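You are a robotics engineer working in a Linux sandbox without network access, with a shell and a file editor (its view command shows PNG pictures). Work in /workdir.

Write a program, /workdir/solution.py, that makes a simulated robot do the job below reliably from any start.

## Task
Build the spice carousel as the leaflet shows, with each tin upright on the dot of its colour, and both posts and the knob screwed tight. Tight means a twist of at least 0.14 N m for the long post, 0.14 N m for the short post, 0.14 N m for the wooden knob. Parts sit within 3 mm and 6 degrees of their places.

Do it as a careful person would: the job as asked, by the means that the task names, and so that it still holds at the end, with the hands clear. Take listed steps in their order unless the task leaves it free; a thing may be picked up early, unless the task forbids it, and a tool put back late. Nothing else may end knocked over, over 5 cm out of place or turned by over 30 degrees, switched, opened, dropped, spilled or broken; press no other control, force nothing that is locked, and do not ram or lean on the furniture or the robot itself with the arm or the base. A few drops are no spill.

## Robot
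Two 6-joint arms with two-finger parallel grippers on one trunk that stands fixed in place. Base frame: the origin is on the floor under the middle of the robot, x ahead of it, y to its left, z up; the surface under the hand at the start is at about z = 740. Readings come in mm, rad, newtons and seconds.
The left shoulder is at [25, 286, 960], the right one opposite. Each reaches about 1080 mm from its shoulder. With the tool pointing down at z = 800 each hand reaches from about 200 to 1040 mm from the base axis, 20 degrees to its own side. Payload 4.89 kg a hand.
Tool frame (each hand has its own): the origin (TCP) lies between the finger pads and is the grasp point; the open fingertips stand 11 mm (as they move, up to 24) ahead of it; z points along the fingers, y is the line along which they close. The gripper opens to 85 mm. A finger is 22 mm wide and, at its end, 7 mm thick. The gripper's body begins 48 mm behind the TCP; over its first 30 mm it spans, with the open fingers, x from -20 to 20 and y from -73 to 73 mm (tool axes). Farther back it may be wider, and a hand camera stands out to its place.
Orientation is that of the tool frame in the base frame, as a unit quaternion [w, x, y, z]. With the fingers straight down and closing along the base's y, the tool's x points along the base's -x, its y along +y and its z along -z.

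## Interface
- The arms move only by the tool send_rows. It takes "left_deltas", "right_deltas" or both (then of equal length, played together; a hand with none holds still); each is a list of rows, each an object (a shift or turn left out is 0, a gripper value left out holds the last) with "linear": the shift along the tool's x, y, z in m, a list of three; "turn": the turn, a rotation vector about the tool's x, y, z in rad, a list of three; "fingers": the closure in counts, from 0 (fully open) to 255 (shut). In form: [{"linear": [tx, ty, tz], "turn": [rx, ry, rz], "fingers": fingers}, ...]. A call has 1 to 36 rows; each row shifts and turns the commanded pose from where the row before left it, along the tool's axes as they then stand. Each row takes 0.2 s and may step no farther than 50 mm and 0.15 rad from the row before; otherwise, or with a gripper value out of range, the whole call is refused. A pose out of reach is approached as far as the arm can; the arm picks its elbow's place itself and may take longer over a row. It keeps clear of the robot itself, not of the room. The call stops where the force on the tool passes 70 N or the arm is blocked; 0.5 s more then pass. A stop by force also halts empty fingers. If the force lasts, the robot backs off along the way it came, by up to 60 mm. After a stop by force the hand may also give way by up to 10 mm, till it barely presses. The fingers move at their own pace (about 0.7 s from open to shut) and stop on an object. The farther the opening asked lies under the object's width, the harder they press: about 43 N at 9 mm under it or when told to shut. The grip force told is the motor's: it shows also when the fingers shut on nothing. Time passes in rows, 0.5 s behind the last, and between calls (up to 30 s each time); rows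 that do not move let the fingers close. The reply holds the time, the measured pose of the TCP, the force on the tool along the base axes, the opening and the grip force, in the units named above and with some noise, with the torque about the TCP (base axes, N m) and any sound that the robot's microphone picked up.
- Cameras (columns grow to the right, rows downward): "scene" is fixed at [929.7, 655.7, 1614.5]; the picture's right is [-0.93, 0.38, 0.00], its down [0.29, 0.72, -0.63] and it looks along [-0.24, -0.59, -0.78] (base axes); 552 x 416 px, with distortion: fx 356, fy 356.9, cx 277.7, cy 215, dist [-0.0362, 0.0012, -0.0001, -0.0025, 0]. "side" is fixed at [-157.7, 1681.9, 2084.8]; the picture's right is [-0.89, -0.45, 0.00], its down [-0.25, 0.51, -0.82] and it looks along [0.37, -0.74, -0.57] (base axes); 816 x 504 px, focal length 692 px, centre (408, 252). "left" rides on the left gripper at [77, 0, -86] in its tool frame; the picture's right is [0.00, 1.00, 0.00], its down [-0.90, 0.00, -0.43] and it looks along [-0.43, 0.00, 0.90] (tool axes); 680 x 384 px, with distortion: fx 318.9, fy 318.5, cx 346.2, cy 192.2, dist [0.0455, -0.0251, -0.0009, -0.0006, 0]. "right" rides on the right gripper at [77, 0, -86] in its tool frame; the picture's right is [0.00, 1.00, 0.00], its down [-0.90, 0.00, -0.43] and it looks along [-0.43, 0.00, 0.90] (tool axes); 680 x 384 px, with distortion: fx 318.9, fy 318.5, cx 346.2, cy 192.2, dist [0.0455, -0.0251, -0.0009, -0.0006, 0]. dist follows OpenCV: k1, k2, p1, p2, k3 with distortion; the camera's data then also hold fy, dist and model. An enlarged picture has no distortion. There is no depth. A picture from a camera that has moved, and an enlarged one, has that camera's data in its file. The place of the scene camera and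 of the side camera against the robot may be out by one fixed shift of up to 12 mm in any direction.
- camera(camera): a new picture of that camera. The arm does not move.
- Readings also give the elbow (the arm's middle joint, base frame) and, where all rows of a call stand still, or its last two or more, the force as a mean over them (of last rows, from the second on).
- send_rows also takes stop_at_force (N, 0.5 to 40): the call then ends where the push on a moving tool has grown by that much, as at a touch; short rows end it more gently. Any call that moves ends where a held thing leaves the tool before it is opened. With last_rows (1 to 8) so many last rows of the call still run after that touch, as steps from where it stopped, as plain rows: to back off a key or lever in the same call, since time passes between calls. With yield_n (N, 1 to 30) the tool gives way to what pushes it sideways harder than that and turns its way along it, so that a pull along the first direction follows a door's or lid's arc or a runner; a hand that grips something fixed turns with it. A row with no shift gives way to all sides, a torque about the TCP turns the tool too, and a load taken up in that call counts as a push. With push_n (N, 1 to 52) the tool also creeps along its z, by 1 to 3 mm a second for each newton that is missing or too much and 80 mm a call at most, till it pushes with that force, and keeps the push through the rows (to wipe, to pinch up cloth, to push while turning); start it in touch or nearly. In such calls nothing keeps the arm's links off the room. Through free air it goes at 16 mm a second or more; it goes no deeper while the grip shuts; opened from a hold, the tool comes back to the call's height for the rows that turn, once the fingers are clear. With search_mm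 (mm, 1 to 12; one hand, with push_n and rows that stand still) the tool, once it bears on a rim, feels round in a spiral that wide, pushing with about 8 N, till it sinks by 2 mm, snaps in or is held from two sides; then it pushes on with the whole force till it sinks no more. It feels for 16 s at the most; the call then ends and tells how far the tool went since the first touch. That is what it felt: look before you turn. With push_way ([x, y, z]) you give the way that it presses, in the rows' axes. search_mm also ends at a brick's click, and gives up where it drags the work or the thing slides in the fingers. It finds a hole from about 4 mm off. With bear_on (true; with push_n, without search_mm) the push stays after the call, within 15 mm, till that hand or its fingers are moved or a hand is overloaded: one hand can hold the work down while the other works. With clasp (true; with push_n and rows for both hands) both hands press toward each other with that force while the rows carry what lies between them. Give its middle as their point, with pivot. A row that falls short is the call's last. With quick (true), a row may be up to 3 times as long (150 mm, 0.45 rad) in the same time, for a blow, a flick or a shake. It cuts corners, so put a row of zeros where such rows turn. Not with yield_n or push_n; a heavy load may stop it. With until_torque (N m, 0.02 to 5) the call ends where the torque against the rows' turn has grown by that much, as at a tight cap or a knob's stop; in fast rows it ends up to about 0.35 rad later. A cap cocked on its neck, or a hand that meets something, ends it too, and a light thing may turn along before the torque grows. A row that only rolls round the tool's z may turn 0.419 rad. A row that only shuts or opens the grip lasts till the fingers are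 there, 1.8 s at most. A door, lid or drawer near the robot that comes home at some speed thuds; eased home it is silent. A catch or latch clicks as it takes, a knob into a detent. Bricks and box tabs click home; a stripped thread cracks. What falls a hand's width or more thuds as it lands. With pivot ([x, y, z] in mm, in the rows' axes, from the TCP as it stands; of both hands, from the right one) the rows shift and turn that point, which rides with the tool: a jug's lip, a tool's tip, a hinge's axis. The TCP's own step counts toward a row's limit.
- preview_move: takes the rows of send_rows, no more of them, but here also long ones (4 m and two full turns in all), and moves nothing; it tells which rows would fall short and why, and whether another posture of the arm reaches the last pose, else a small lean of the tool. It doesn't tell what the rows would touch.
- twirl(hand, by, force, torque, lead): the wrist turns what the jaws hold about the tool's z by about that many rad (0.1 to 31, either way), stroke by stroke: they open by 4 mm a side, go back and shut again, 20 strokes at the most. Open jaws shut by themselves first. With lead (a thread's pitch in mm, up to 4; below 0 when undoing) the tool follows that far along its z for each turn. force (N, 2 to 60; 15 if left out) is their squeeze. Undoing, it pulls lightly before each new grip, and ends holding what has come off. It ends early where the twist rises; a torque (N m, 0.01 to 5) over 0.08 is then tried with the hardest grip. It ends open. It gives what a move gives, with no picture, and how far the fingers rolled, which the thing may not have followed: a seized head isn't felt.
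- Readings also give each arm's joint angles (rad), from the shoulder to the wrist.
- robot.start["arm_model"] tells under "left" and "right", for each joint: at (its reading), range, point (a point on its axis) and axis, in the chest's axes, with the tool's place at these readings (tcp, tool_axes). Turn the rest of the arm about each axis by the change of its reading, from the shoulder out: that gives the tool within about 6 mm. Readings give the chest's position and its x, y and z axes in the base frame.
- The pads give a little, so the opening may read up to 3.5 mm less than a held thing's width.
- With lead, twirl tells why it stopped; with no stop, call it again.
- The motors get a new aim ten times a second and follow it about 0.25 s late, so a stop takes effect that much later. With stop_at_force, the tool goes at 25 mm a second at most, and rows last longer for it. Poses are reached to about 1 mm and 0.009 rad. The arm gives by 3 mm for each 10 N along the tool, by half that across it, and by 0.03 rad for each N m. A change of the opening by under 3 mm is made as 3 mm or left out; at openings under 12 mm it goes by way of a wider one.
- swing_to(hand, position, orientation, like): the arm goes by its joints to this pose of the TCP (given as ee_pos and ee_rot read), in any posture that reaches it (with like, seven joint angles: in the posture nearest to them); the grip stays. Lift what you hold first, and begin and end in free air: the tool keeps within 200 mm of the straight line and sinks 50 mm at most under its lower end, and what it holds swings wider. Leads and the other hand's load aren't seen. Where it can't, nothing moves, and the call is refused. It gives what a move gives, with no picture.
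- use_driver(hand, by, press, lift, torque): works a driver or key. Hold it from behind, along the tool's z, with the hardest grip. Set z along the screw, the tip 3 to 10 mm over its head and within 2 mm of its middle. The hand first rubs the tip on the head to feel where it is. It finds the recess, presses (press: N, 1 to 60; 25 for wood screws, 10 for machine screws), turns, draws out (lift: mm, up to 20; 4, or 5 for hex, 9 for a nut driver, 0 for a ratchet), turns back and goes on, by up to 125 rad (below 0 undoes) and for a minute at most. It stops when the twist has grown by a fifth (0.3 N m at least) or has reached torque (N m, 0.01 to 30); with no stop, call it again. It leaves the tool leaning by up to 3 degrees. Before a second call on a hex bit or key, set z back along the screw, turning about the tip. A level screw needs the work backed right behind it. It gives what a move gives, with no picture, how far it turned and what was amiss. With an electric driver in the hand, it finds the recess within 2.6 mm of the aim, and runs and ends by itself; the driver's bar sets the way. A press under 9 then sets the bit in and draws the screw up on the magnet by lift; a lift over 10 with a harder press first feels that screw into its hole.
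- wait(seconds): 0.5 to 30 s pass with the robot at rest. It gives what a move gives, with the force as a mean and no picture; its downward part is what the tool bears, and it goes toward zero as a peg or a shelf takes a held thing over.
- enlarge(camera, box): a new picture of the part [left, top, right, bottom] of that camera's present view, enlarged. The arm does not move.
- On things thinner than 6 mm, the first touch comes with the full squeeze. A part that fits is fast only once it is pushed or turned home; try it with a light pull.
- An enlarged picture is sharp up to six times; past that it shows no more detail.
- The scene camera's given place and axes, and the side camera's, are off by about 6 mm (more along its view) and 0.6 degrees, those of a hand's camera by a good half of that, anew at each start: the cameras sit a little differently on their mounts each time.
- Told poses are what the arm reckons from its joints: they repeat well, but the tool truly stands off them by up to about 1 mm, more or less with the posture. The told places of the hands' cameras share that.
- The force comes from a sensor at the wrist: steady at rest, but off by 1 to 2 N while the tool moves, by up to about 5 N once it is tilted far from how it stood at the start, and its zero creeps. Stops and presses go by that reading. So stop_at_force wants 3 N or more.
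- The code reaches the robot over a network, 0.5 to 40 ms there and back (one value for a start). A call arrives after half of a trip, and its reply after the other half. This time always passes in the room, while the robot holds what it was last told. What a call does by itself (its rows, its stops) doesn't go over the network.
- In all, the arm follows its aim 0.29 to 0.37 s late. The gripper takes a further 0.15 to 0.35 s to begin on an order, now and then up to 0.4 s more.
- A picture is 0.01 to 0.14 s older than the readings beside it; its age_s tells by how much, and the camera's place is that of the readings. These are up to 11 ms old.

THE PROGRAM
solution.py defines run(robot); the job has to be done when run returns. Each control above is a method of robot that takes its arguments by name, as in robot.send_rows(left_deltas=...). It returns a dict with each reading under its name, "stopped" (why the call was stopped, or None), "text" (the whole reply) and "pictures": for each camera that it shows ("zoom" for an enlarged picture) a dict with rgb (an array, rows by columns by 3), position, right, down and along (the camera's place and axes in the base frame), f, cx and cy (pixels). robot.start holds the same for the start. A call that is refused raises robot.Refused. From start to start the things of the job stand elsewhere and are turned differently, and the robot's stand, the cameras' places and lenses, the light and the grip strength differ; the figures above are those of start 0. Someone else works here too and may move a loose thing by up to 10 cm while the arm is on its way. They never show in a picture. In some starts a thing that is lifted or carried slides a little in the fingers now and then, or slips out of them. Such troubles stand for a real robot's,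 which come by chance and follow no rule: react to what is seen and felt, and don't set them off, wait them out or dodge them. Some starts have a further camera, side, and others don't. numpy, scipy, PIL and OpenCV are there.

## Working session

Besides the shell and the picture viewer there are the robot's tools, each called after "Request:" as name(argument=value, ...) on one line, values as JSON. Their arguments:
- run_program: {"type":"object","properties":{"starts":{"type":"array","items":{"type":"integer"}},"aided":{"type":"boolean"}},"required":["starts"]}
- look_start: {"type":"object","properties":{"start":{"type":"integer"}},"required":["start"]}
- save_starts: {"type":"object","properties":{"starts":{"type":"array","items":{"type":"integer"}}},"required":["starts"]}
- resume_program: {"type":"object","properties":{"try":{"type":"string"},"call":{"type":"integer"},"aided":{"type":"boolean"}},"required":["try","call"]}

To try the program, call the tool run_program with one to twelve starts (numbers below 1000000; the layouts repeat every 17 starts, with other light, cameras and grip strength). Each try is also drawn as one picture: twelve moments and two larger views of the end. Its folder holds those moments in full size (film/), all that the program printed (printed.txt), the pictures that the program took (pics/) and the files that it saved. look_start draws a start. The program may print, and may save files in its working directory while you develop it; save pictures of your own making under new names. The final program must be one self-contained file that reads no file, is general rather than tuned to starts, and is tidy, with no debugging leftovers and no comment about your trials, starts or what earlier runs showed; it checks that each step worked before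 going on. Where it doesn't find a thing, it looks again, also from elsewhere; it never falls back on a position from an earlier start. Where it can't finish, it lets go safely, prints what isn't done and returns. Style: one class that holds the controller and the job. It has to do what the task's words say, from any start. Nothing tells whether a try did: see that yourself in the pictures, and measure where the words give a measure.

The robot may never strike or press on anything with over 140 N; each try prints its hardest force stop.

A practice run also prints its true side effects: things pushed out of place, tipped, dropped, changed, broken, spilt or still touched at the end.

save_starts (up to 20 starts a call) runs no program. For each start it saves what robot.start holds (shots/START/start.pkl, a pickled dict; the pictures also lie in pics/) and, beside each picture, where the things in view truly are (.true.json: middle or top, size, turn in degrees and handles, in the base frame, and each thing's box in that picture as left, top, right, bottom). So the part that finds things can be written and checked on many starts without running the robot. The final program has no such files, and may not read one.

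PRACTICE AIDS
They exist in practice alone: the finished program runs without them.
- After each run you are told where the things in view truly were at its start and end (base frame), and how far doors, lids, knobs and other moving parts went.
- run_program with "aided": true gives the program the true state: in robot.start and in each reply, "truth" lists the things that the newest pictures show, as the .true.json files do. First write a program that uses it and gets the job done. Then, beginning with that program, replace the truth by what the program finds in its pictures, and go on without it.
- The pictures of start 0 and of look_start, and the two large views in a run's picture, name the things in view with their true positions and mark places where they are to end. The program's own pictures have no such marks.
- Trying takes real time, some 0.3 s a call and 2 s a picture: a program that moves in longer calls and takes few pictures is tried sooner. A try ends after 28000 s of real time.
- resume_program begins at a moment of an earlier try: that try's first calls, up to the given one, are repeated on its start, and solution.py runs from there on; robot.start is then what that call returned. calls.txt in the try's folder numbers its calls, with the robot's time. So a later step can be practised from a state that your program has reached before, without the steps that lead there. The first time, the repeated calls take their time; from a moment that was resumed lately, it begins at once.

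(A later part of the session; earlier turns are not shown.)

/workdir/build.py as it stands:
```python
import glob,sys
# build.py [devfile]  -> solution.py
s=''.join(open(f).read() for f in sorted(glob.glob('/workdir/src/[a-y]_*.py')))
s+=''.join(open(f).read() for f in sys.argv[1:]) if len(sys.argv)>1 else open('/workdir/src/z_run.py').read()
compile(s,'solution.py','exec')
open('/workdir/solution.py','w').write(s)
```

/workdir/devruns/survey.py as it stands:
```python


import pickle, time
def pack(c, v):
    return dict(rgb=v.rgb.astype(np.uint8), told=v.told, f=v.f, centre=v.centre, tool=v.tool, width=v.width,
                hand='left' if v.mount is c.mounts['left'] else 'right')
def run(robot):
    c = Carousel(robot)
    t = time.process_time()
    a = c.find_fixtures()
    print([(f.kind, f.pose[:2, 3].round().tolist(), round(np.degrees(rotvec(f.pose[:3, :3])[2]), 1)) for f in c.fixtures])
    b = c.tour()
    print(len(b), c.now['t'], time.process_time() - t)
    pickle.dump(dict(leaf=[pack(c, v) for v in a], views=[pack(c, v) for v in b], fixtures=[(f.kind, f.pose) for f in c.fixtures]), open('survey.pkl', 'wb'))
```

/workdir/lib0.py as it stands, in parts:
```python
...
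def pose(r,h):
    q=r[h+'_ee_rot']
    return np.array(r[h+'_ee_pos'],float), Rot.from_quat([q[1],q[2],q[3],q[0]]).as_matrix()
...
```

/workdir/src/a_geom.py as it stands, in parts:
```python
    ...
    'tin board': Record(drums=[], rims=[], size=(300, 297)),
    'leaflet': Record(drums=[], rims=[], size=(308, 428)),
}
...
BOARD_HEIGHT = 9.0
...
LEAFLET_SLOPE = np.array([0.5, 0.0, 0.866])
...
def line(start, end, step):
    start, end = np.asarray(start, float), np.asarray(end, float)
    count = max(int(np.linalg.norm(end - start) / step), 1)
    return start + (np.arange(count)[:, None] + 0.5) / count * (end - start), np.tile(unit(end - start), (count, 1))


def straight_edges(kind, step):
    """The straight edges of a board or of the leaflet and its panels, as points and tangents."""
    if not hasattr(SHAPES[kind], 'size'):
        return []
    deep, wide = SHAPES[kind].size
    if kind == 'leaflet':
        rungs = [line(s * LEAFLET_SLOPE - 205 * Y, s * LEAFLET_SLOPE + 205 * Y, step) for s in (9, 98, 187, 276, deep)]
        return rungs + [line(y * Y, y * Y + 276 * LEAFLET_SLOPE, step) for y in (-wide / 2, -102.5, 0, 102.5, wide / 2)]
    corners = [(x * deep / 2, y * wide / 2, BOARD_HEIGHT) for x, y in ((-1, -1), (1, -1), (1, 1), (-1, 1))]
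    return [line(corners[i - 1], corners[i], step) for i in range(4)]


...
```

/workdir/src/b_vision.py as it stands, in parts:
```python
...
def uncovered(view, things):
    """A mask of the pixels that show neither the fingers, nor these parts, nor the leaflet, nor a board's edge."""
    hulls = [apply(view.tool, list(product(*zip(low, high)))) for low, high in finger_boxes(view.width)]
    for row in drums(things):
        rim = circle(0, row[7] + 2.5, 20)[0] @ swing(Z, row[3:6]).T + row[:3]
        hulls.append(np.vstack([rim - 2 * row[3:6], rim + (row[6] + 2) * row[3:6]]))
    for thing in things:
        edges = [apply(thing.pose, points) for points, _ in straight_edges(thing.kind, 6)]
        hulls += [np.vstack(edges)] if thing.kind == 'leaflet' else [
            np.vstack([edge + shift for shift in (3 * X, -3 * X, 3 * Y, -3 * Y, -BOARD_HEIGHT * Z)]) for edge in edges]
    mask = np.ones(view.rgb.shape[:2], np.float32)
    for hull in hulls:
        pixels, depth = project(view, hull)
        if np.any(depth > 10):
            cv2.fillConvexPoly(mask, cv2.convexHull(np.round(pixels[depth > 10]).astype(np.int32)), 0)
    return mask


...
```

View /workdir/m1.png

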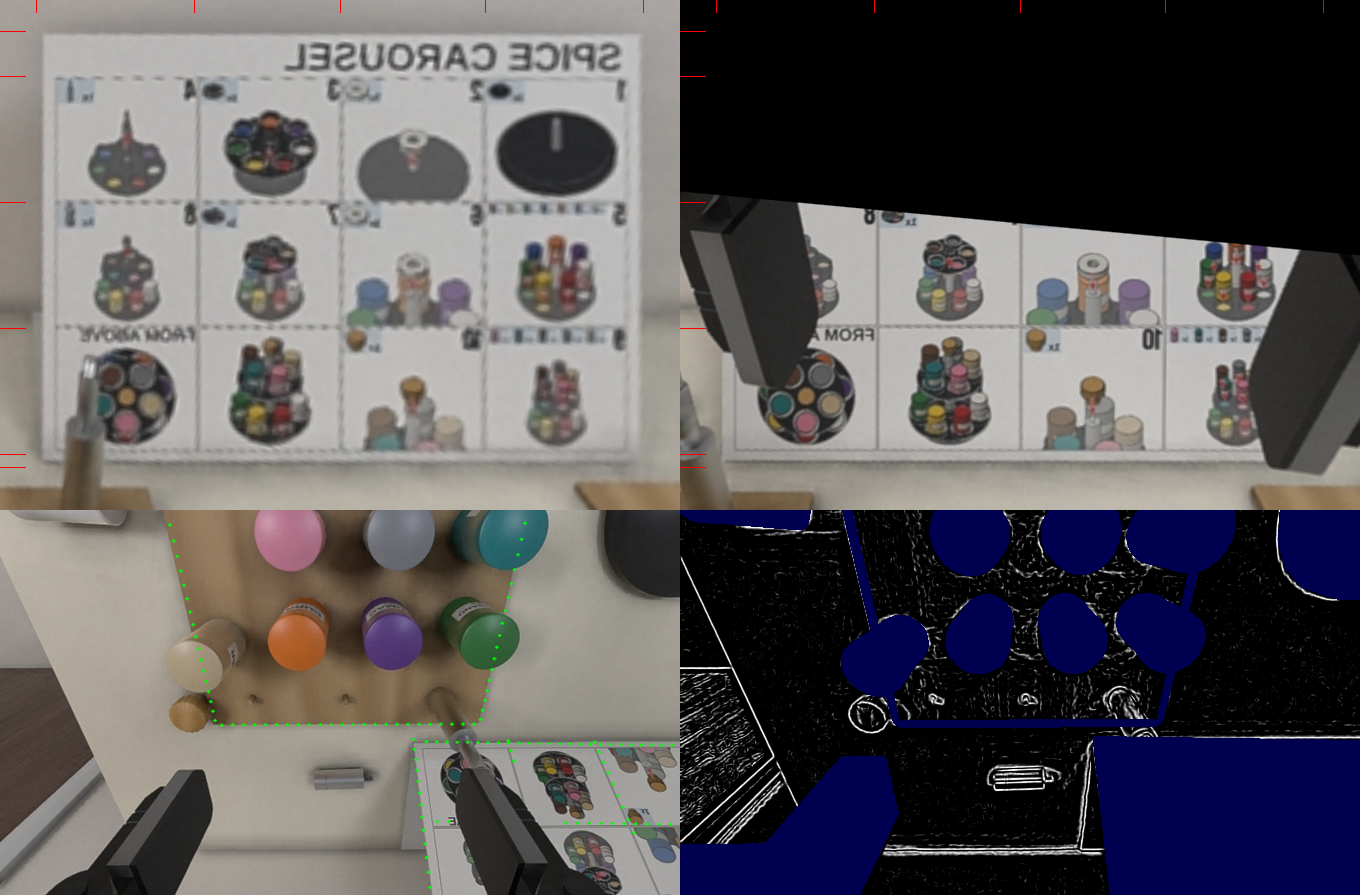

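```bash
cd /workdir; python - <<'E'
s=open('src/a_geom.py').read()
s=s.replace("size=(308, 428)","size=(306, 422)")
s=s.replace("""        rungs = [line(s * LEAFLET_SLOPE - 205 * Y, s * LEAFLET_SLOPE + 205 * Y, step) for s in (9, 98, 187, 276, deep)]
        return rungs + [line(y * Y, y * Y + 276 * LEAFLET_SLOPE, step) for y in (-wide / 2, -102.5, 0, 102.5, wide / 2)]""",
"""        rungs = [line(s * LEAFLET_SLOPE - 202 * Y, s * LEAFLET_SLOPE + 202 * Y, step) for s in (4, 11.5, 99, 187.5, 275, deep)]
        return rungs + [line(y * Y, y * Y + 275 * LEAFLET_SLOPE, step) for y in (-wide / 2, -202, -101, 0, 101, 202, wide / 2)]""")
open('src/a_geom.py','w').write(s)
s=open('src/b_vision.py').read()
s=s.replace("""        hulls += [np.vstack(edges)] if thing.kind == 'leaflet' else [
            np.vstack([edge + shift for shift in (3 * X, -3 * X, 3 * Y, -3 * Y, -BOARD_HEIGHT * Z)]) for edge in edges]
""","""        if thing.kind == 'leaflet':
            edges = [np.vstack(edges + [edge * [1, 1, 0] + thing.pose[2, 3] * Z for edge in edges])]
        hulls += [np.vstack([edge + shift for shift in (3 * X, -3 * X, 3 * Y, -3 * Y, -BOARD_HEIGHT * Z)]) for edge in edges]
""")
open('src/b_vision.py','w').write(s)
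E
python build.py devruns/survey.py
```

```text
(no output)
```

Request:
run_program(starts=[17,18,22,23,24,27,29,30,31,32,33])

```text
start 17: the program ran to its end; ended at 90 s after 47 calls; force stops 0; side effects: none; picture: runs/010_start17/film.png
truly, at the start (base frame, mm): carousel foot middle [690.0, 4.0, 775.0], turned -131.0 degrees; bearing ring middle [870.0, 39.0, 746.0], turned -153.0 degrees; red spice tin middle [549.0, -250.0, 775.0], turned 27.0 degrees; yellow spice tin middle [658.0, -169.0, 784.0], turned -90.0 degrees; green spice tin middle [796.0, -167.0, 784.0], turned 110.0 degrees; blue spice tin middle [555.0, -354.0, 775.0], turned 165.0 degrees; orange spice tin middle [874.0, -240.0, 784.0], turned 128.0 degrees; purple spice tin middle [816.0, -330.0, 784.0], turned 6.0 degrees; white spice tin middle [656.0, -456.0, 779.0], turned -56.0 degrees; large carrier middle [924.0, 364.0, 762.0], turned -86.0 degrees; bearing ring middle [554.0, 415.0, 746.0], turned 172.0 degrees; pink spice tin middle [732.0, -317.0, 784.0], turned -90.0 degrees; teal spice tin middle [732.0, -169.0, 784.0], turned -90.0 degrees; brown spice tin middle [644.0, -275.0, 784.0], turned 91.0 degrees; grey spice tin middle [732.0, -243.0, 784.0], turned -90.0 degrees; beige spice tin middle [751.0, -414.0, 784.0], turned 129.0 degrees
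truly, at the end (base frame, mm): carousel foot middle [690.0, 4.0, 775.0], turned -131.0 degrees; bearing ring middle [870.0, 39.0, 746.0], turned -153.0 degrees; red spice tin middle [549.0, -250.0, 775.0], turned 27.0 degrees; yellow spice tin middle [658.0, -169.0, 784.0], turned -90.0 degrees; green spice tin middle [796.0, -167.0, 784.0], turned 110.0 degrees; blue spice tin middle [555.0, -354.0, 775.0], turned 165.0 degrees; orange spice tin middle [874.0, -240.0, 784.0], turned 128.0 degrees; purple spice tin middle [816.0, -330.0, 784.0], turned 6.0 degrees; white spice tin middle [656.0, -456.0, 779.0], turned -56.0 degrees; large carrier middle [924.0, 364.0, 762.0], turned -86.0 degrees; bearing ring middle [554.0, 415.0, 746.0], turned 172.0 degrees; pink spice tin middle [732.0, -317.0, 784.0], turned -90.0 degrees; teal spice tin middle [732.0, -169.0, 784.0], turned -90.0 degrees; brown spice tin middle [644.0, -275.0, 784.0], turned 91.0 degrees; grey spice tin middle [732.0, -243.0, 784.0], turned -90.0 degrees; beige spice tin middle [751.0, -414.0, 784.0], turned 129.0 degrees
[('carrier board', [767.0, 330.0], np.float64(0.7)), ('tin board', [769.0, -276.0], np.float64(0.2)), ('leaflet', [948.0, 14.0], np.float64(0.6))]
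18 89.8 1.7449008099999999

start 18: the program ran to its end; ended at 93 s after 47 calls; force stops 0; side effects: none; picture: runs/010_start18/film.png
truly, at the start (base frame, mm): carousel foot middle [769.0, 199.0, 775.0], turned -152.0 degrees; bearing ring middle [797.0, 389.0, 755.0], turned 85.0 degrees; red spice tin middle [495.0, -97.0, 775.0], turned -46.0 degrees; yellow spice tin middle [608.0, 31.0, 784.0], turned -90.0 degrees; green spice tin middle [756.0, 31.0, 784.0], turned -90.0 degrees; blue spice tin middle [470.0, -189.0, 775.0], turned 176.0 degrees; orange spice tin middle [756.0, -117.0, 784.0], turned -90.0 degrees; purple spice tin middle [756.0, -43.0, 784.0], turned -90.0 degrees; white spice tin middle [684.0, -290.0, 762.0], turned -175.0 degrees; large carrier middle [786.0, 578.0, 762.0], turned -90.0 degrees; bearing ring middle [507.0, 534.0, 746.0], turned -169.0 degrees; pink spice tin middle [682.0, -117.0, 784.0], turned -90.0 degrees; teal spice tin middle [689.0, 43.0, 784.0], turned 100.0 degrees; brown spice tin middle [500.0, -15.0, 775.0], turned 24.0 degrees; grey spice tin middle [682.0, -43.0, 784.0], turned -90.0 degrees; beige spice tin middle [756.0, -191.0, 784.0], turned -90.0 degrees
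truly, at the end (base frame, mm): carousel foot middle [769.0, 199.0, 775.0], turned -152.0 degrees; bearing ring middle [797.0, 389.0, 755.0], turned 85.0 degrees; red spice tin middle [495.0, -97.0, 775.0], turned -46.0 degrees; yellow spice tin middle [608.0, 31.0, 784.0], turned -90.0 degrees; green spice tin middle [756.0, 31.0, 784.0], turned -90.0 degrees; blue spice tin middle [470.0, -189.0, 775.0], turned 176.0 degrees; orange spice tin middle [756.0, -117.0, 784.0], turned -90.0 degrees; purple spice tin middle [756.0, -43.0, 784.0], turned -90.0 degrees; white spice tin middle [684.0, -290.0, 762.0], turned -175.0 degrees; large carrier middle [786.0, 578.0, 762.0], turned -90.0 degrees; bearing ring middle [507.0, 534.0, 746.0], turned -169.0 degrees; pink spice tin middle [682.0, -117.0, 784.0], turned -90.0 degrees; teal spice tin middle [689.0, 43.0, 784.0], turned 100.0 degrees; brown spice tin middle [500.0, -15.0, 775.0], turned 24.0 degrees; grey spice tin middle [682.0, -43.0, 784.0], turned -90.0 degrees; beige spice tin middle [756.0, -191.0, 784.0], turned -90.0 degrees
[('carrier board', [723.0, 513.0], np.float64(-0.3)), ('tin board', [718.0, -82.0], np.float64(-0.3)), ('leaflet', [897.0, 198.0], np.float64(0.1))]
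18 93.4 1.7785932300000002

start 22: the program ran to its end; ended at 91 s after 47 calls; force stops 0; side effects: none; picture: runs/010_start22/film.png
truly, at the start (base frame, mm): carousel foot middle [757.0, 42.0, 775.0], turned 10.0 degrees; bearing ring middle [850.0, 256.0, 755.0], turned -150.0 degrees; red spice tin middle [549.0, -230.0, 775.0], turned -50.0 degrees; yellow spice tin middle [658.0, -119.0, 784.0], turned -90.0 degrees; green spice tin middle [806.0, -119.0, 784.0], turned -90.0 degrees; blue spice tin middle [658.0, -267.0, 784.0], turned -90.0 degrees; orange spice tin middle [738.0, -294.0, 784.0], turned -10.0 degrees; purple spice tin middle [810.0, -234.0, 784.0], turned 164.0 degrees; white spice tin middle [738.0, -436.0, 762.0], turned 176.0 degrees; large carrier middle [910.0, 459.0, 762.0], turned 3.0 degrees; bearing ring middle [614.0, 494.0, 755.0], turned 86.0 degrees; pink spice tin middle [899.0, -446.0, 762.0], turned 169.0 degrees; teal spice tin middle [729.0, -96.0, 784.0], turned -168.0 degrees; brown spice tin middle [540.0, -359.0, 775.0], turned 136.0 degrees; grey spice tin middle [732.0, -193.0, 784.0], turned -90.0 degrees; beige spice tin middle [822.0, -335.0, 784.0], turned -161.0 degrees
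truly, at the end (base frame, mm): carousel foot middle [757.0, 42.0, 775.0], turned 10.0 degrees; bearing ring middle [850.0, 256.0, 755.0], turned -150.0 degrees; red spice tin middle [549.0, -230.0, 775.0], turned -50.0 degrees; yellow spice tin middle [658.0, -119.0, 784.0], turned -90.0 degrees; green spice tin middle [806.0, -119.0, 784.0], turned -90.0 degrees; blue spice tin middle [658.0, -267.0, 784.0], turned -90.0 degrees; orange spice tin middle [738.0, -294.0, 784.0], turned -10.0 degrees; purple spice tin middle [810.0, -234.0, 784.0], turned 164.0 degrees; white spice tin middle [738.0, -436.0, 762.0], turned 176.0 degrees; large carrier middle [910.0, 459.0, 762.0], turned 3.0 degrees; bearing ring middle [614.0, 494.0, 755.0], turned 86.0 degrees; pink spice tin middle [899.0, -446.0, 762.0], turned 169.0 degrees; teal spice tin middle [729.0, -96.0, 784.0], turned -168.0 degrees; brown spice tin middle [540.0, -359.0, 775.0], turned 136.0 degrees; grey spice tin middle [732.0, -193.0, 784.0], turned -90.0 degrees; beige spice tin middle [822.0, -335.0, 784.0], turned -161.0 degrees
[('carrier board', [772.0, 366.0], np.float64(0.2)), ('tin board', [770.0, -232.0], np.float64(-0.3)), ('leaflet', [949.0, 58.0], np.float64(0.1))]
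18 90.5 1.7120232480000002

start 23: the program ran to its end; ended at 93 s after 47 calls; force stops 0; side effects: none; picture: runs/010_start23/film.png
truly, at the start (base frame, mm): carousel foot middle [723.0, 24.0, 775.0], turned -15.0 degrees; bearing ring middle [788.0, 205.0, 755.0], turned -90.0 degrees; red spice tin middle [566.0, -272.0, 784.0], turned 5.0 degrees; yellow spice tin middle [558.0, -169.0, 784.0], turned -90.0 degrees; green spice tin middle [706.0, -169.0, 784.0], turned -90.0 degrees; blue spice tin middle [451.0, -194.0, 775.0], turned -18.0 degrees; orange spice tin middle [706.0, -317.0, 784.0], turned -90.0 degrees; purple spice tin middle [727.0, -248.0, 784.0], turned -48.0 degrees; white spice tin middle [609.0, -426.0, 784.0], turned -104.0 degrees; large carrier middle [736.0, 378.0, 762.0], turned -90.0 degrees; bearing ring middle [534.0, 412.0, 755.0], turned 3.0 degrees; pink spice tin middle [632.0, -317.0, 784.0], turned -90.0 degrees; teal spice tin middle [632.0, -169.0, 784.0], turned -90.0 degrees; brown spice tin middle [539.0, -412.0, 784.0], turned 136.0 degrees; grey spice tin middle [632.0, -243.0, 784.0], turned -90.0 degrees; beige spice tin middle [700.0, -492.0, 762.0], turned -2.0 degrees
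truly, at the end (base frame, mm): carousel foot middle [723.0, 24.0, 775.0], turned -15.0 degrees; bearing ring middle [788.0, 205.0, 755.0], turned -90.0 degrees; red spice tin middle [566.0, -272.0, 784.0], turned 5.0 degrees; yellow spice tin middle [558.0, -169.0, 784.0], turned -90.0 degrees; green spice tin middle [706.0, -169.0, 784.0], turned -90.0 degrees; blue spice tin middle [451.0, -194.0, 775.0], turned -18.0 degrees; orange spice tin middle [706.0, -317.0, 784.0], turned -90.0 degrees; purple spice tin middle [727.0, -248.0, 784.0], turned -48.0 degrees; white spice tin middle [609.0, -426.0, 784.0], turned -104.0 degrees; large carrier middle [736.0, 378.0, 762.0], turned -90.0 degrees; bearing ring middle [534.0, 412.0, 755.0], turned 3.0 degrees; pink spice tin middle [632.0, -317.0, 784.0], turned -90.0 degrees; teal spice tin middle [632.0, -169.0, 784.0], turned -90.0 degrees; brown spice tin middle [539.0, -412.0, 784.0], turned 136.0 degrees; grey spice tin middle [632.0, -243.0, 784.0], turned -90.0 degrees; beige spice tin middle [700.0, -492.0, 762.0], turned -2.0 degrees
[('carrier board', [679.0, 319.0], np.float64(0.2)), ('tin board', [675.0, -268.0], np.float64(-0.2)), ('leaflet', [856.0, 10.0], np.float64(0.3))]
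18 92.7 1.694148209

start 24: the program ran to its end; ended at 93 s after 47 calls; force stops 0; side effects: none; picture: runs/010_start24/film.png
truly, at the start (base frame, mm): carousel foot middle [740.0, 118.0, 775.0], turned 111.0 degrees; bearing ring middle [854.0, 297.0, 755.0], turned 95.0 degrees; red spice tin middle [468.0, -134.0, 775.0], turned -38.0 degrees; yellow spice tin middle [658.0, -69.0, 784.0], turned -90.0 degrees; green spice tin middle [806.0, -69.0, 784.0], turned -90.0 degrees; blue spice tin middle [566.0, -108.0, 775.0], turned 54.0 degrees; orange spice tin middle [806.0, -217.0, 784.0], turned -90.0 degrees; purple spice tin middle [726.0, -247.0, 784.0], turned -94.0 degrees; white spice tin middle [775.0, -390.0, 762.0], turned 5.0 degrees; large carrier middle [926.0, 475.0, 762.0], turned 94.0 degrees; bearing ring middle [616.0, 542.0, 755.0], turned 108.0 degrees; pink spice tin middle [670.0, -394.0, 762.0], turned 180.0 degrees; teal spice tin middle [732.0, -69.0, 784.0], turned -90.0 degrees; brown spice tin middle [528.0, -238.0, 775.0], turned -130.0 degrees; grey spice tin middle [732.0, -143.0, 784.0], turned -90.0 degrees; beige spice tin middle [862.0, -301.0, 784.0], turned 80.0 degrees
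truly, at the end (base frame, mm): carousel foot middle [740.0, 118.0, 775.0], turned 111.0 degrees; bearing ring middle [854.0, 297.0, 755.0], turned 95.0 degrees; red spice tin middle [468.0, -134.0, 775.0], turned -38.0 degrees; yellow spice tin middle [658.0, -69.0, 784.0], turned -90.0 degrees; green spice tin middle [806.0, -69.0, 784.0], turned -90.0 degrees; blue spice tin middle [566.0, -108.0, 775.0], turned 54.0 degrees; orange spice tin middle [806.0, -217.0, 784.0], turned -90.0 degrees; purple spice tin middle [726.0, -247.0, 784.0], turned -94.0 degrees; white spice tin middle [775.0, -390.0, 762.0], turned 5.0 degrees; large carrier middle [926.0, 475.0, 762.0], turned 94.0 degrees; bearing ring middle [616.0, 542.0, 755.0], turned 108.0 degrees; pink spice tin middle [670.0, -394.0, 762.0], turned 180.0 degrees; teal spice tin middle [732.0, -69.0, 784.0], turned -90.0 degrees; brown spice tin middle [528.0, -238.0, 775.0], turned -130.0 degrees; grey spice tin middle [732.0, -143.0, 784.0], turned -90.0 degrees; beige spice tin middle [862.0, -301.0, 784.0], turned 80.0 degrees
[('carrier board', [781.0, 411.0], np.float64(-0.0)), ('tin board', [771.0, -178.0], np.float64(-0.1)), ('leaflet', [949.0, 107.0], np.float64(0.3))]
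18 92.8 1.6095025400000003

start 27: the program ran to its end; ended at 93 s after 47 calls; force stops 0; side effects: none; picture: runs/010_start27/film.png
truly, at the start (base frame, mm): carousel foot middle [656.0, 112.0, 775.0], turned -3.0 degrees; bearing ring middle [838.0, 305.0, 755.0], turned -90.0 degrees; red spice tin middle [611.0, -223.0, 784.0], turned -9.0 degrees; yellow spice tin middle [608.0, -69.0, 784.0], turned -90.0 degrees; green spice tin middle [745.0, -62.0, 784.0], turned -75.0 degrees; blue spice tin middle [505.0, -122.0, 775.0], turned 25.0 degrees; orange spice tin middle [793.0, -216.0, 784.0], turned -81.0 degrees; purple spice tin middle [821.0, -142.0, 784.0], turned 88.0 degrees; white spice tin middle [709.0, -392.0, 762.0], turned 3.0 degrees; large carrier middle [868.0, 480.0, 762.0], turned 0.0 degrees; bearing ring middle [503.0, 410.0, 746.0], turned -1.0 degrees; pink spice tin middle [682.0, -217.0, 784.0], turned -90.0 degrees; teal spice tin middle [682.0, -69.0, 784.0], turned -90.0 degrees; brown spice tin middle [603.0, -154.0, 784.0], turned 170.0 degrees; grey spice tin middle [682.0, -143.0, 784.0], turned -90.0 degrees; beige spice tin middle [784.0, -298.0, 784.0], turned -159.0 degrees
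truly, at the end (base frame, mm): carousel foot middle [656.0, 112.0, 775.0], turned -3.0 degrees; bearing ring middle [838.0, 305.0, 755.0], turned -90.0 degrees; red spice tin middle [611.0, -223.0, 784.0], turned -9.0 degrees; yellow spice tin middle [608.0, -69.0, 784.0], turned -90.0 degrees; green spice tin middle [745.0, -62.0, 784.0], turned -75.0 degrees; blue spice tin middle [505.0, -122.0, 775.0], turned 25.0 degrees; orange spice tin middle [793.0, -216.0, 784.0], turned -81.0 degrees; purple spice tin middle [821.0, -142.0, 784.0], turned 88.0 degrees; white spice tin middle [709.0, -392.0, 762.0], turned 3.0 degrees; large carrier middle [868.0, 480.0, 762.0], turned 0.0 degrees; bearing ring middle [503.0, 410.0, 746.0], turned -1.0 degrees; pink spice tin middle [682.0, -217.0, 784.0], turned -90.0 degrees; teal spice tin middle [682.0, -69.0, 784.0], turned -90.0 degrees; brown spice tin middle [603.0, -154.0, 784.0], turned 170.0 degrees; grey spice tin middle [682.0, -143.0, 784.0], turned -90.0 degrees; beige spice tin middle [784.0, -298.0, 784.0], turned -159.0 degrees
[('carrier board', [725.0, 410.0], np.float64(0.3)), ('tin board', [730.0, -184.0], np.float64(0.1)), ('leaflet', [899.0, 105.0], np.float64(0.3))]
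18 92.8 1.6990281290000002

start 29: the program ran to its end; ended at 89 s after 47 calls; force stops 0; side effects: none; picture: runs/010_start29/film.png
truly, at the start (base frame, mm): carousel foot middle [703.0, 70.0, 775.0], turned 87.0 degrees; bearing ring middle [786.0, 209.0, 755.0], turned -64.0 degrees; red spice tin middle [459.0, -189.0, 775.0], turned 14.0 degrees; yellow spice tin middle [524.0, -116.0, 784.0], turned 134.0 degrees; green spice tin middle [706.0, -119.0, 784.0], turned -90.0 degrees; blue spice tin middle [558.0, -267.0, 784.0], turned -90.0 degrees; orange spice tin middle [786.0, -184.0, 784.0], turned -77.0 degrees; purple spice tin middle [706.0, -193.0, 784.0], turned -90.0 degrees; white spice tin middle [680.0, -447.0, 762.0], turned 3.0 degrees; large carrier middle [736.0, 428.0, 762.0], turned -90.0 degrees; bearing ring middle [528.0, 474.0, 755.0], turned 54.0 degrees; pink spice tin middle [494.0, -443.0, 762.0], turned -24.0 degrees; teal spice tin middle [630.0, -108.0, 784.0], turned 173.0 degrees; brown spice tin middle [390.0, -273.0, 775.0], turned 82.0 degrees; grey spice tin middle [632.0, -193.0, 784.0], turned -90.0 degrees; beige spice tin middle [696.0, -333.0, 784.0], turned 85.0 degrees
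truly, at the end (base frame, mm): carousel foot middle [703.0, 70.0, 775.0], turned 87.0 degrees; bearing ring middle [786.0, 209.0, 755.0], turned -64.0 degrees; red spice tin middle [459.0, -189.0, 775.0], turned 14.0 degrees; yellow spice tin middle [524.0, -116.0, 784.0], turned 134.0 degrees; green spice tin middle [706.0, -119.0, 784.0], turned -90.0 degrees; blue spice tin middle [558.0, -267.0, 784.0], turned -90.0 degrees; orange spice tin middle [786.0, -184.0, 784.0], turned -77.0 degrees; purple spice tin middle [706.0, -193.0, 784.0], turned -90.0 degrees; white spice tin middle [680.0, -447.0, 762.0], turned 3.0 degrees; large carrier middle [736.0, 428.0, 762.0], turned -90.0 degrees; bearing ring middle [528.0, 474.0, 755.0], turned 54.0 degrees; pink spice tin middle [494.0, -443.0, 762.0], turned -24.0 degrees; teal spice tin middle [630.0, -108.0, 784.0], turned 173.0 degrees; brown spice tin middle [390.0, -273.0, 775.0], turned 82.0 degrees; grey spice tin middle [632.0, -193.0, 784.0], turned -90.0 degrees; beige spice tin middle [696.0, -333.0, 784.0], turned 85.0 degrees
[('carrier board', [680.0, 366.0], np.float64(-0.1)), ('tin board', [674.0, -228.0], np.float64(-0.1)), ('leaflet', [850.0, 64.0], np.float64(-2.1))]
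18 89.4 1.7235358300000003

start 30: the program ran to its end; ended at 92 s after 47 calls; force stops 0; side effects: none; picture: runs/010_start30/film.png
truly, at the start (base frame, mm): carousel foot middle [616.0, 142.0, 775.0], turned -85.0 degrees; bearing ring middle [679.0, 305.0, 755.0], turned 105.0 degrees; red spice tin middle [346.0, -99.0, 775.0], turned -26.0 degrees; yellow spice tin middle [508.0, -69.0, 784.0], turned -90.0 degrees; green spice tin middle [656.0, -69.0, 784.0], turned -90.0 degrees; blue spice tin middle [488.0, -171.0, 784.0], turned -64.0 degrees; orange spice tin middle [656.0, -217.0, 784.0], turned -90.0 degrees; purple spice tin middle [721.0, -143.0, 784.0], turned 97.0 degrees; white spice tin middle [582.0, -291.0, 784.0], turned -90.0 degrees; large carrier middle [686.0, 478.0, 762.0], turned -90.0 degrees; bearing ring middle [486.0, 529.0, 755.0], turned 145.0 degrees; pink spice tin middle [582.0, -217.0, 784.0], turned -90.0 degrees; teal spice tin middle [581.0, -56.0, 784.0], turned -28.0 degrees; brown spice tin middle [381.0, -257.0, 775.0], turned 165.0 degrees; grey spice tin middle [582.0, -143.0, 784.0], turned -90.0 degrees; beige spice tin middle [656.0, -291.0, 784.0], turned -90.0 degrees
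truly, at the end (base frame, mm): carousel foot middle [616.0, 142.0, 775.0], turned -85.0 degrees; bearing ring middle [679.0, 305.0, 755.0], turned 105.0 degrees; red spice tin middle [346.0, -99.0, 775.0], turned -26.0 degrees; yellow spice tin middle [508.0, -69.0, 784.0], turned -90.0 degrees; green spice tin middle [656.0, -69.0, 784.0], turned -90.0 degrees; blue spice tin middle [488.0, -171.0, 784.0], turned -64.0 degrees; orange spice tin middle [656.0, -217.0, 784.0], turned -90.0 degrees; purple spice tin middle [721.0, -143.0, 784.0], turned 97.0 degrees; white spice tin middle [582.0, -291.0, 784.0], turned -90.0 degrees; large carrier middle [686.0, 478.0, 762.0], turned -90.0 degrees; bearing ring middle [486.0, 529.0, 755.0], turned 145.0 degrees; pink spice tin middle [582.0, -217.0, 784.0], turned -90.0 degrees; teal spice tin middle [581.0, -56.0, 784.0], turned -28.0 degrees; brown spice tin middle [381.0, -257.0, 775.0], turned 165.0 degrees; grey spice tin middle [582.0, -143.0, 784.0], turned -90.0 degrees; beige spice tin middle [656.0, -291.0, 784.0], turned -90.0 degrees
[('carrier board', [628.0, 410.0], np.float64(0.3)), ('tin board', [624.0, -179.0], np.float64(-0.5)), ('leaflet', [797.0, 103.0], np.float64(-2.0))]
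18 92.2 1.615240379

start 31: the program ran to its end; ended at 93 s after 47 calls; force stops 0; side effects: none; picture: runs/010_start31/film.png
truly, at the start (base frame, mm): carousel foot middle [697.0, 149.0, 775.0], turned 154.0 degrees; bearing ring middle [818.0, 296.0, 755.0], turned -90.0 degrees; red spice tin middle [514.0, -87.0, 762.0], turned 94.0 degrees; yellow spice tin middle [608.0, -19.0, 784.0], turned -90.0 degrees; green spice tin middle [762.0, -48.0, 784.0], turned 1.0 degrees; blue spice tin middle [608.0, -188.0, 784.0], turned -31.0 degrees; orange spice tin middle [787.0, -171.0, 784.0], turned 96.0 degrees; purple spice tin middle [860.0, -86.0, 784.0], turned -168.0 degrees; white spice tin middle [627.0, -351.0, 762.0], turned -5.0 degrees; large carrier middle [770.0, 515.0, 762.0], turned -91.0 degrees; bearing ring middle [583.0, 587.0, 755.0], turned 74.0 degrees; pink spice tin middle [682.0, -167.0, 784.0], turned -90.0 degrees; teal spice tin middle [682.0, -19.0, 784.0], turned -90.0 degrees; brown spice tin middle [451.0, -123.0, 775.0], turned 41.0 degrees; grey spice tin middle [666.0, -84.0, 784.0], turned 0.0 degrees; beige spice tin middle [756.0, -241.0, 784.0], turned -90.0 degrees
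truly, at the end (base frame, mm): carousel foot middle [697.0, 149.0, 775.0], turned 154.0 degrees; bearing ring middle [818.0, 296.0, 755.0], turned -90.0 degrees; red spice tin middle [514.0, -87.0, 762.0], turned 94.0 degrees; yellow spice tin middle [608.0, -19.0, 784.0], turned -90.0 degrees; green spice tin middle [762.0, -48.0, 784.0], turned 1.0 degrees; blue spice tin middle [608.0, -188.0, 784.0], turned -31.0 degrees; orange spice tin middle [787.0, -171.0, 784.0], turned 96.0 degrees; purple spice tin middle [860.0, -86.0, 784.0], turned -168.0 degrees; white spice tin middle [627.0, -351.0, 762.0], turned -5.0 degrees; large carrier middle [770.0, 515.0, 762.0], turned -91.0 degrees; bearing ring middle [583.0, 587.0, 755.0], turned 74.0 degrees; pink spice tin middle [682.0, -167.0, 784.0], turned -90.0 degrees; teal spice tin middle [682.0, -19.0, 784.0], turned -90.0 degrees; brown spice tin middle [451.0, -123.0, 775.0], turned 41.0 degrees; grey spice tin middle [666.0, -84.0, 784.0], turned 0.0 degrees; beige spice tin middle [756.0, -241.0, 784.0], turned -90.0 degrees
[('carrier board', [710.0, 458.0], np.float64(-0.4)), ('tin board', [716.0, -137.0], np.float64(0.0)), ('leaflet', [907.0, 193.0], np.float64(0.3))]
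18 92.6 1.72936852

start 32: the program ran to its end; ended at 93 s after 47 calls; force stops 0; side effects: none; picture: runs/010_start32/film.png
truly, at the start (base frame, mm): carousel foot middle [878.0, 224.0, 775.0], turned 18.0 degrees; bearing ring middle [897.0, 417.0, 755.0], turned -79.0 degrees; red spice tin middle [576.0, 5.0, 775.0], turned -21.0 degrees; yellow spice tin middle [708.0, 31.0, 784.0], turned -90.0 degrees; green spice tin middle [856.0, 31.0, 784.0], turned -90.0 degrees; blue spice tin middle [565.0, -125.0, 775.0], turned -144.0 degrees; orange spice tin middle [849.0, -132.0, 784.0], turned 95.0 degrees; purple spice tin middle [856.0, -43.0, 784.0], turned -90.0 degrees; white spice tin middle [781.0, -295.0, 762.0], turned 1.0 degrees; large carrier middle [886.0, 578.0, 762.0], turned -90.0 degrees; bearing ring middle [530.0, 478.0, 746.0], turned 51.0 degrees; pink spice tin middle [782.0, -117.0, 784.0], turned -90.0 degrees; teal spice tin middle [786.0, 58.0, 784.0], turned 47.0 degrees; brown spice tin middle [618.0, -216.0, 762.0], turned 89.0 degrees; grey spice tin middle [782.0, -43.0, 784.0], turned -90.0 degrees; beige spice tin middle [986.0, -302.0, 762.0], turned 12.0 degrees
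truly, at the end (base frame, mm): carousel foot middle [878.0, 224.0, 775.0], turned 18.0 degrees; bearing ring middle [897.0, 417.0, 755.0], turned -79.0 degrees; red spice tin middle [576.0, 5.0, 775.0], turned -21.0 degrees; yellow spice tin middle [708.0, 31.0, 784.0], turned -90.0 degrees; green spice tin middle [856.0, 31.0, 784.0], turned -90.0 degrees; blue spice tin middle [565.0, -125.0, 775.0], turned -144.0 degrees; orange spice tin middle [849.0, -132.0, 784.0], turned 95.0 degrees; purple spice tin middle [856.0, -43.0, 784.0], turned -90.0 degrees; white spice tin middle [781.0, -295.0, 762.0], turned 1.0 degrees; large carrier middle [886.0, 578.0, 762.0], turned -90.0 degrees; bearing ring middle [530.0, 478.0, 746.0], turned 51.0 degrees; pink spice tin middle [782.0, -117.0, 784.0], turned -90.0 degrees; teal spice tin middle [786.0, 58.0, 784.0], turned 47.0 degrees; brown spice tin middle [618.0, -216.0, 762.0], turned 89.0 degrees; grey spice tin middle [782.0, -43.0, 784.0], turned -90.0 degrees; beige spice tin middle [986.0, -302.0, 762.0], turned 12.0 degrees
[('carrier board', [825.0, 515.0], np.float64(-0.1)), ('tin board', [813.0, -78.0], np.float64(-0.2)), ('leaflet', [997.0, 213.0], np.float64(-2.1))]
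18 92.7 1.64825568

start 33: the program ran to its end; ended at 90 s after 47 calls; force stops 0; side effects: none; picture: runs/010_start33/film.png
truly, at the start (base frame, mm): carousel foot middle [595.0, 50.0, 775.0], turned 52.0 degrees; bearing ring middle [788.0, 46.0, 746.0], turned 97.0 degrees; red spice tin middle [378.0, -274.0, 775.0], turned -149.0 degrees; yellow spice tin middle [531.0, -116.0, 784.0], turned 92.0 degrees; green spice tin middle [706.0, -119.0, 784.0], turned -90.0 degrees; blue spice tin middle [346.0, -161.0, 775.0], turned 39.0 degrees; orange spice tin middle [551.0, -448.0, 762.0], turned 177.0 degrees; purple spice tin middle [706.0, -193.0, 784.0], turned -90.0 degrees; white spice tin middle [807.0, -439.0, 762.0], turned -176.0 degrees; large carrier middle [819.0, 452.0, 762.0], turned -167.0 degrees; bearing ring middle [614.0, 486.0, 755.0], turned 170.0 degrees; pink spice tin middle [632.0, -267.0, 784.0], turned -90.0 degrees; teal spice tin middle [632.0, -119.0, 784.0], turned -90.0 degrees; brown spice tin middle [558.0, -292.0, 784.0], turned 13.0 degrees; grey spice tin middle [632.0, -193.0, 784.0], turned -90.0 degrees; beige spice tin middle [628.0, -437.0, 762.0], turned 178.0 degrees
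truly, at the end (base frame, mm): carousel foot middle [595.0, 50.0, 775.0], turned 52.0 degrees; bearing ring middle [788.0, 46.0, 746.0], turned 97.0 degrees; red spice tin middle [378.0, -274.0, 775.0], turned -149.0 degrees; yellow spice tin middle [531.0, -116.0, 784.0], turned 92.0 degrees; green spice tin middle [706.0, -119.0, 784.0], turned -90.0 degrees; blue spice tin middle [346.0, -161.0, 775.0], turned 39.0 degrees; orange spice tin middle [551.0, -448.0, 762.0], turned 177.0 degrees; purple spice tin middle [706.0, -193.0, 784.0], turned -90.0 degrees; white spice tin middle [807.0, -439.0, 762.0], turned -176.0 degrees; large carrier middle [819.0, 452.0, 762.0], turned -167.0 degrees; bearing ring middle [614.0, 486.0, 755.0], turned 170.0 degrees; pink spice tin middle [632.0, -267.0, 784.0], turned -90.0 degrees; teal spice tin middle [632.0, -119.0, 784.0], turned -90.0 degrees; brown spice tin middle [558.0, -292.0, 784.0], turned 13.0 degrees; grey spice tin middle [632.0, -193.0, 784.0], turned -90.0 degrees; beige spice tin middle [628.0, -437.0, 762.0], turned 178.0 degrees
[('carrier board', [668.0, 382.0], np.float64(-0.5)), ('tin board', [676.0, -231.0], np.float64(0.2)), ('leaflet', [850.0, 56.0], np.float64(-0.6))]
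18 89.9 1.732600289
```

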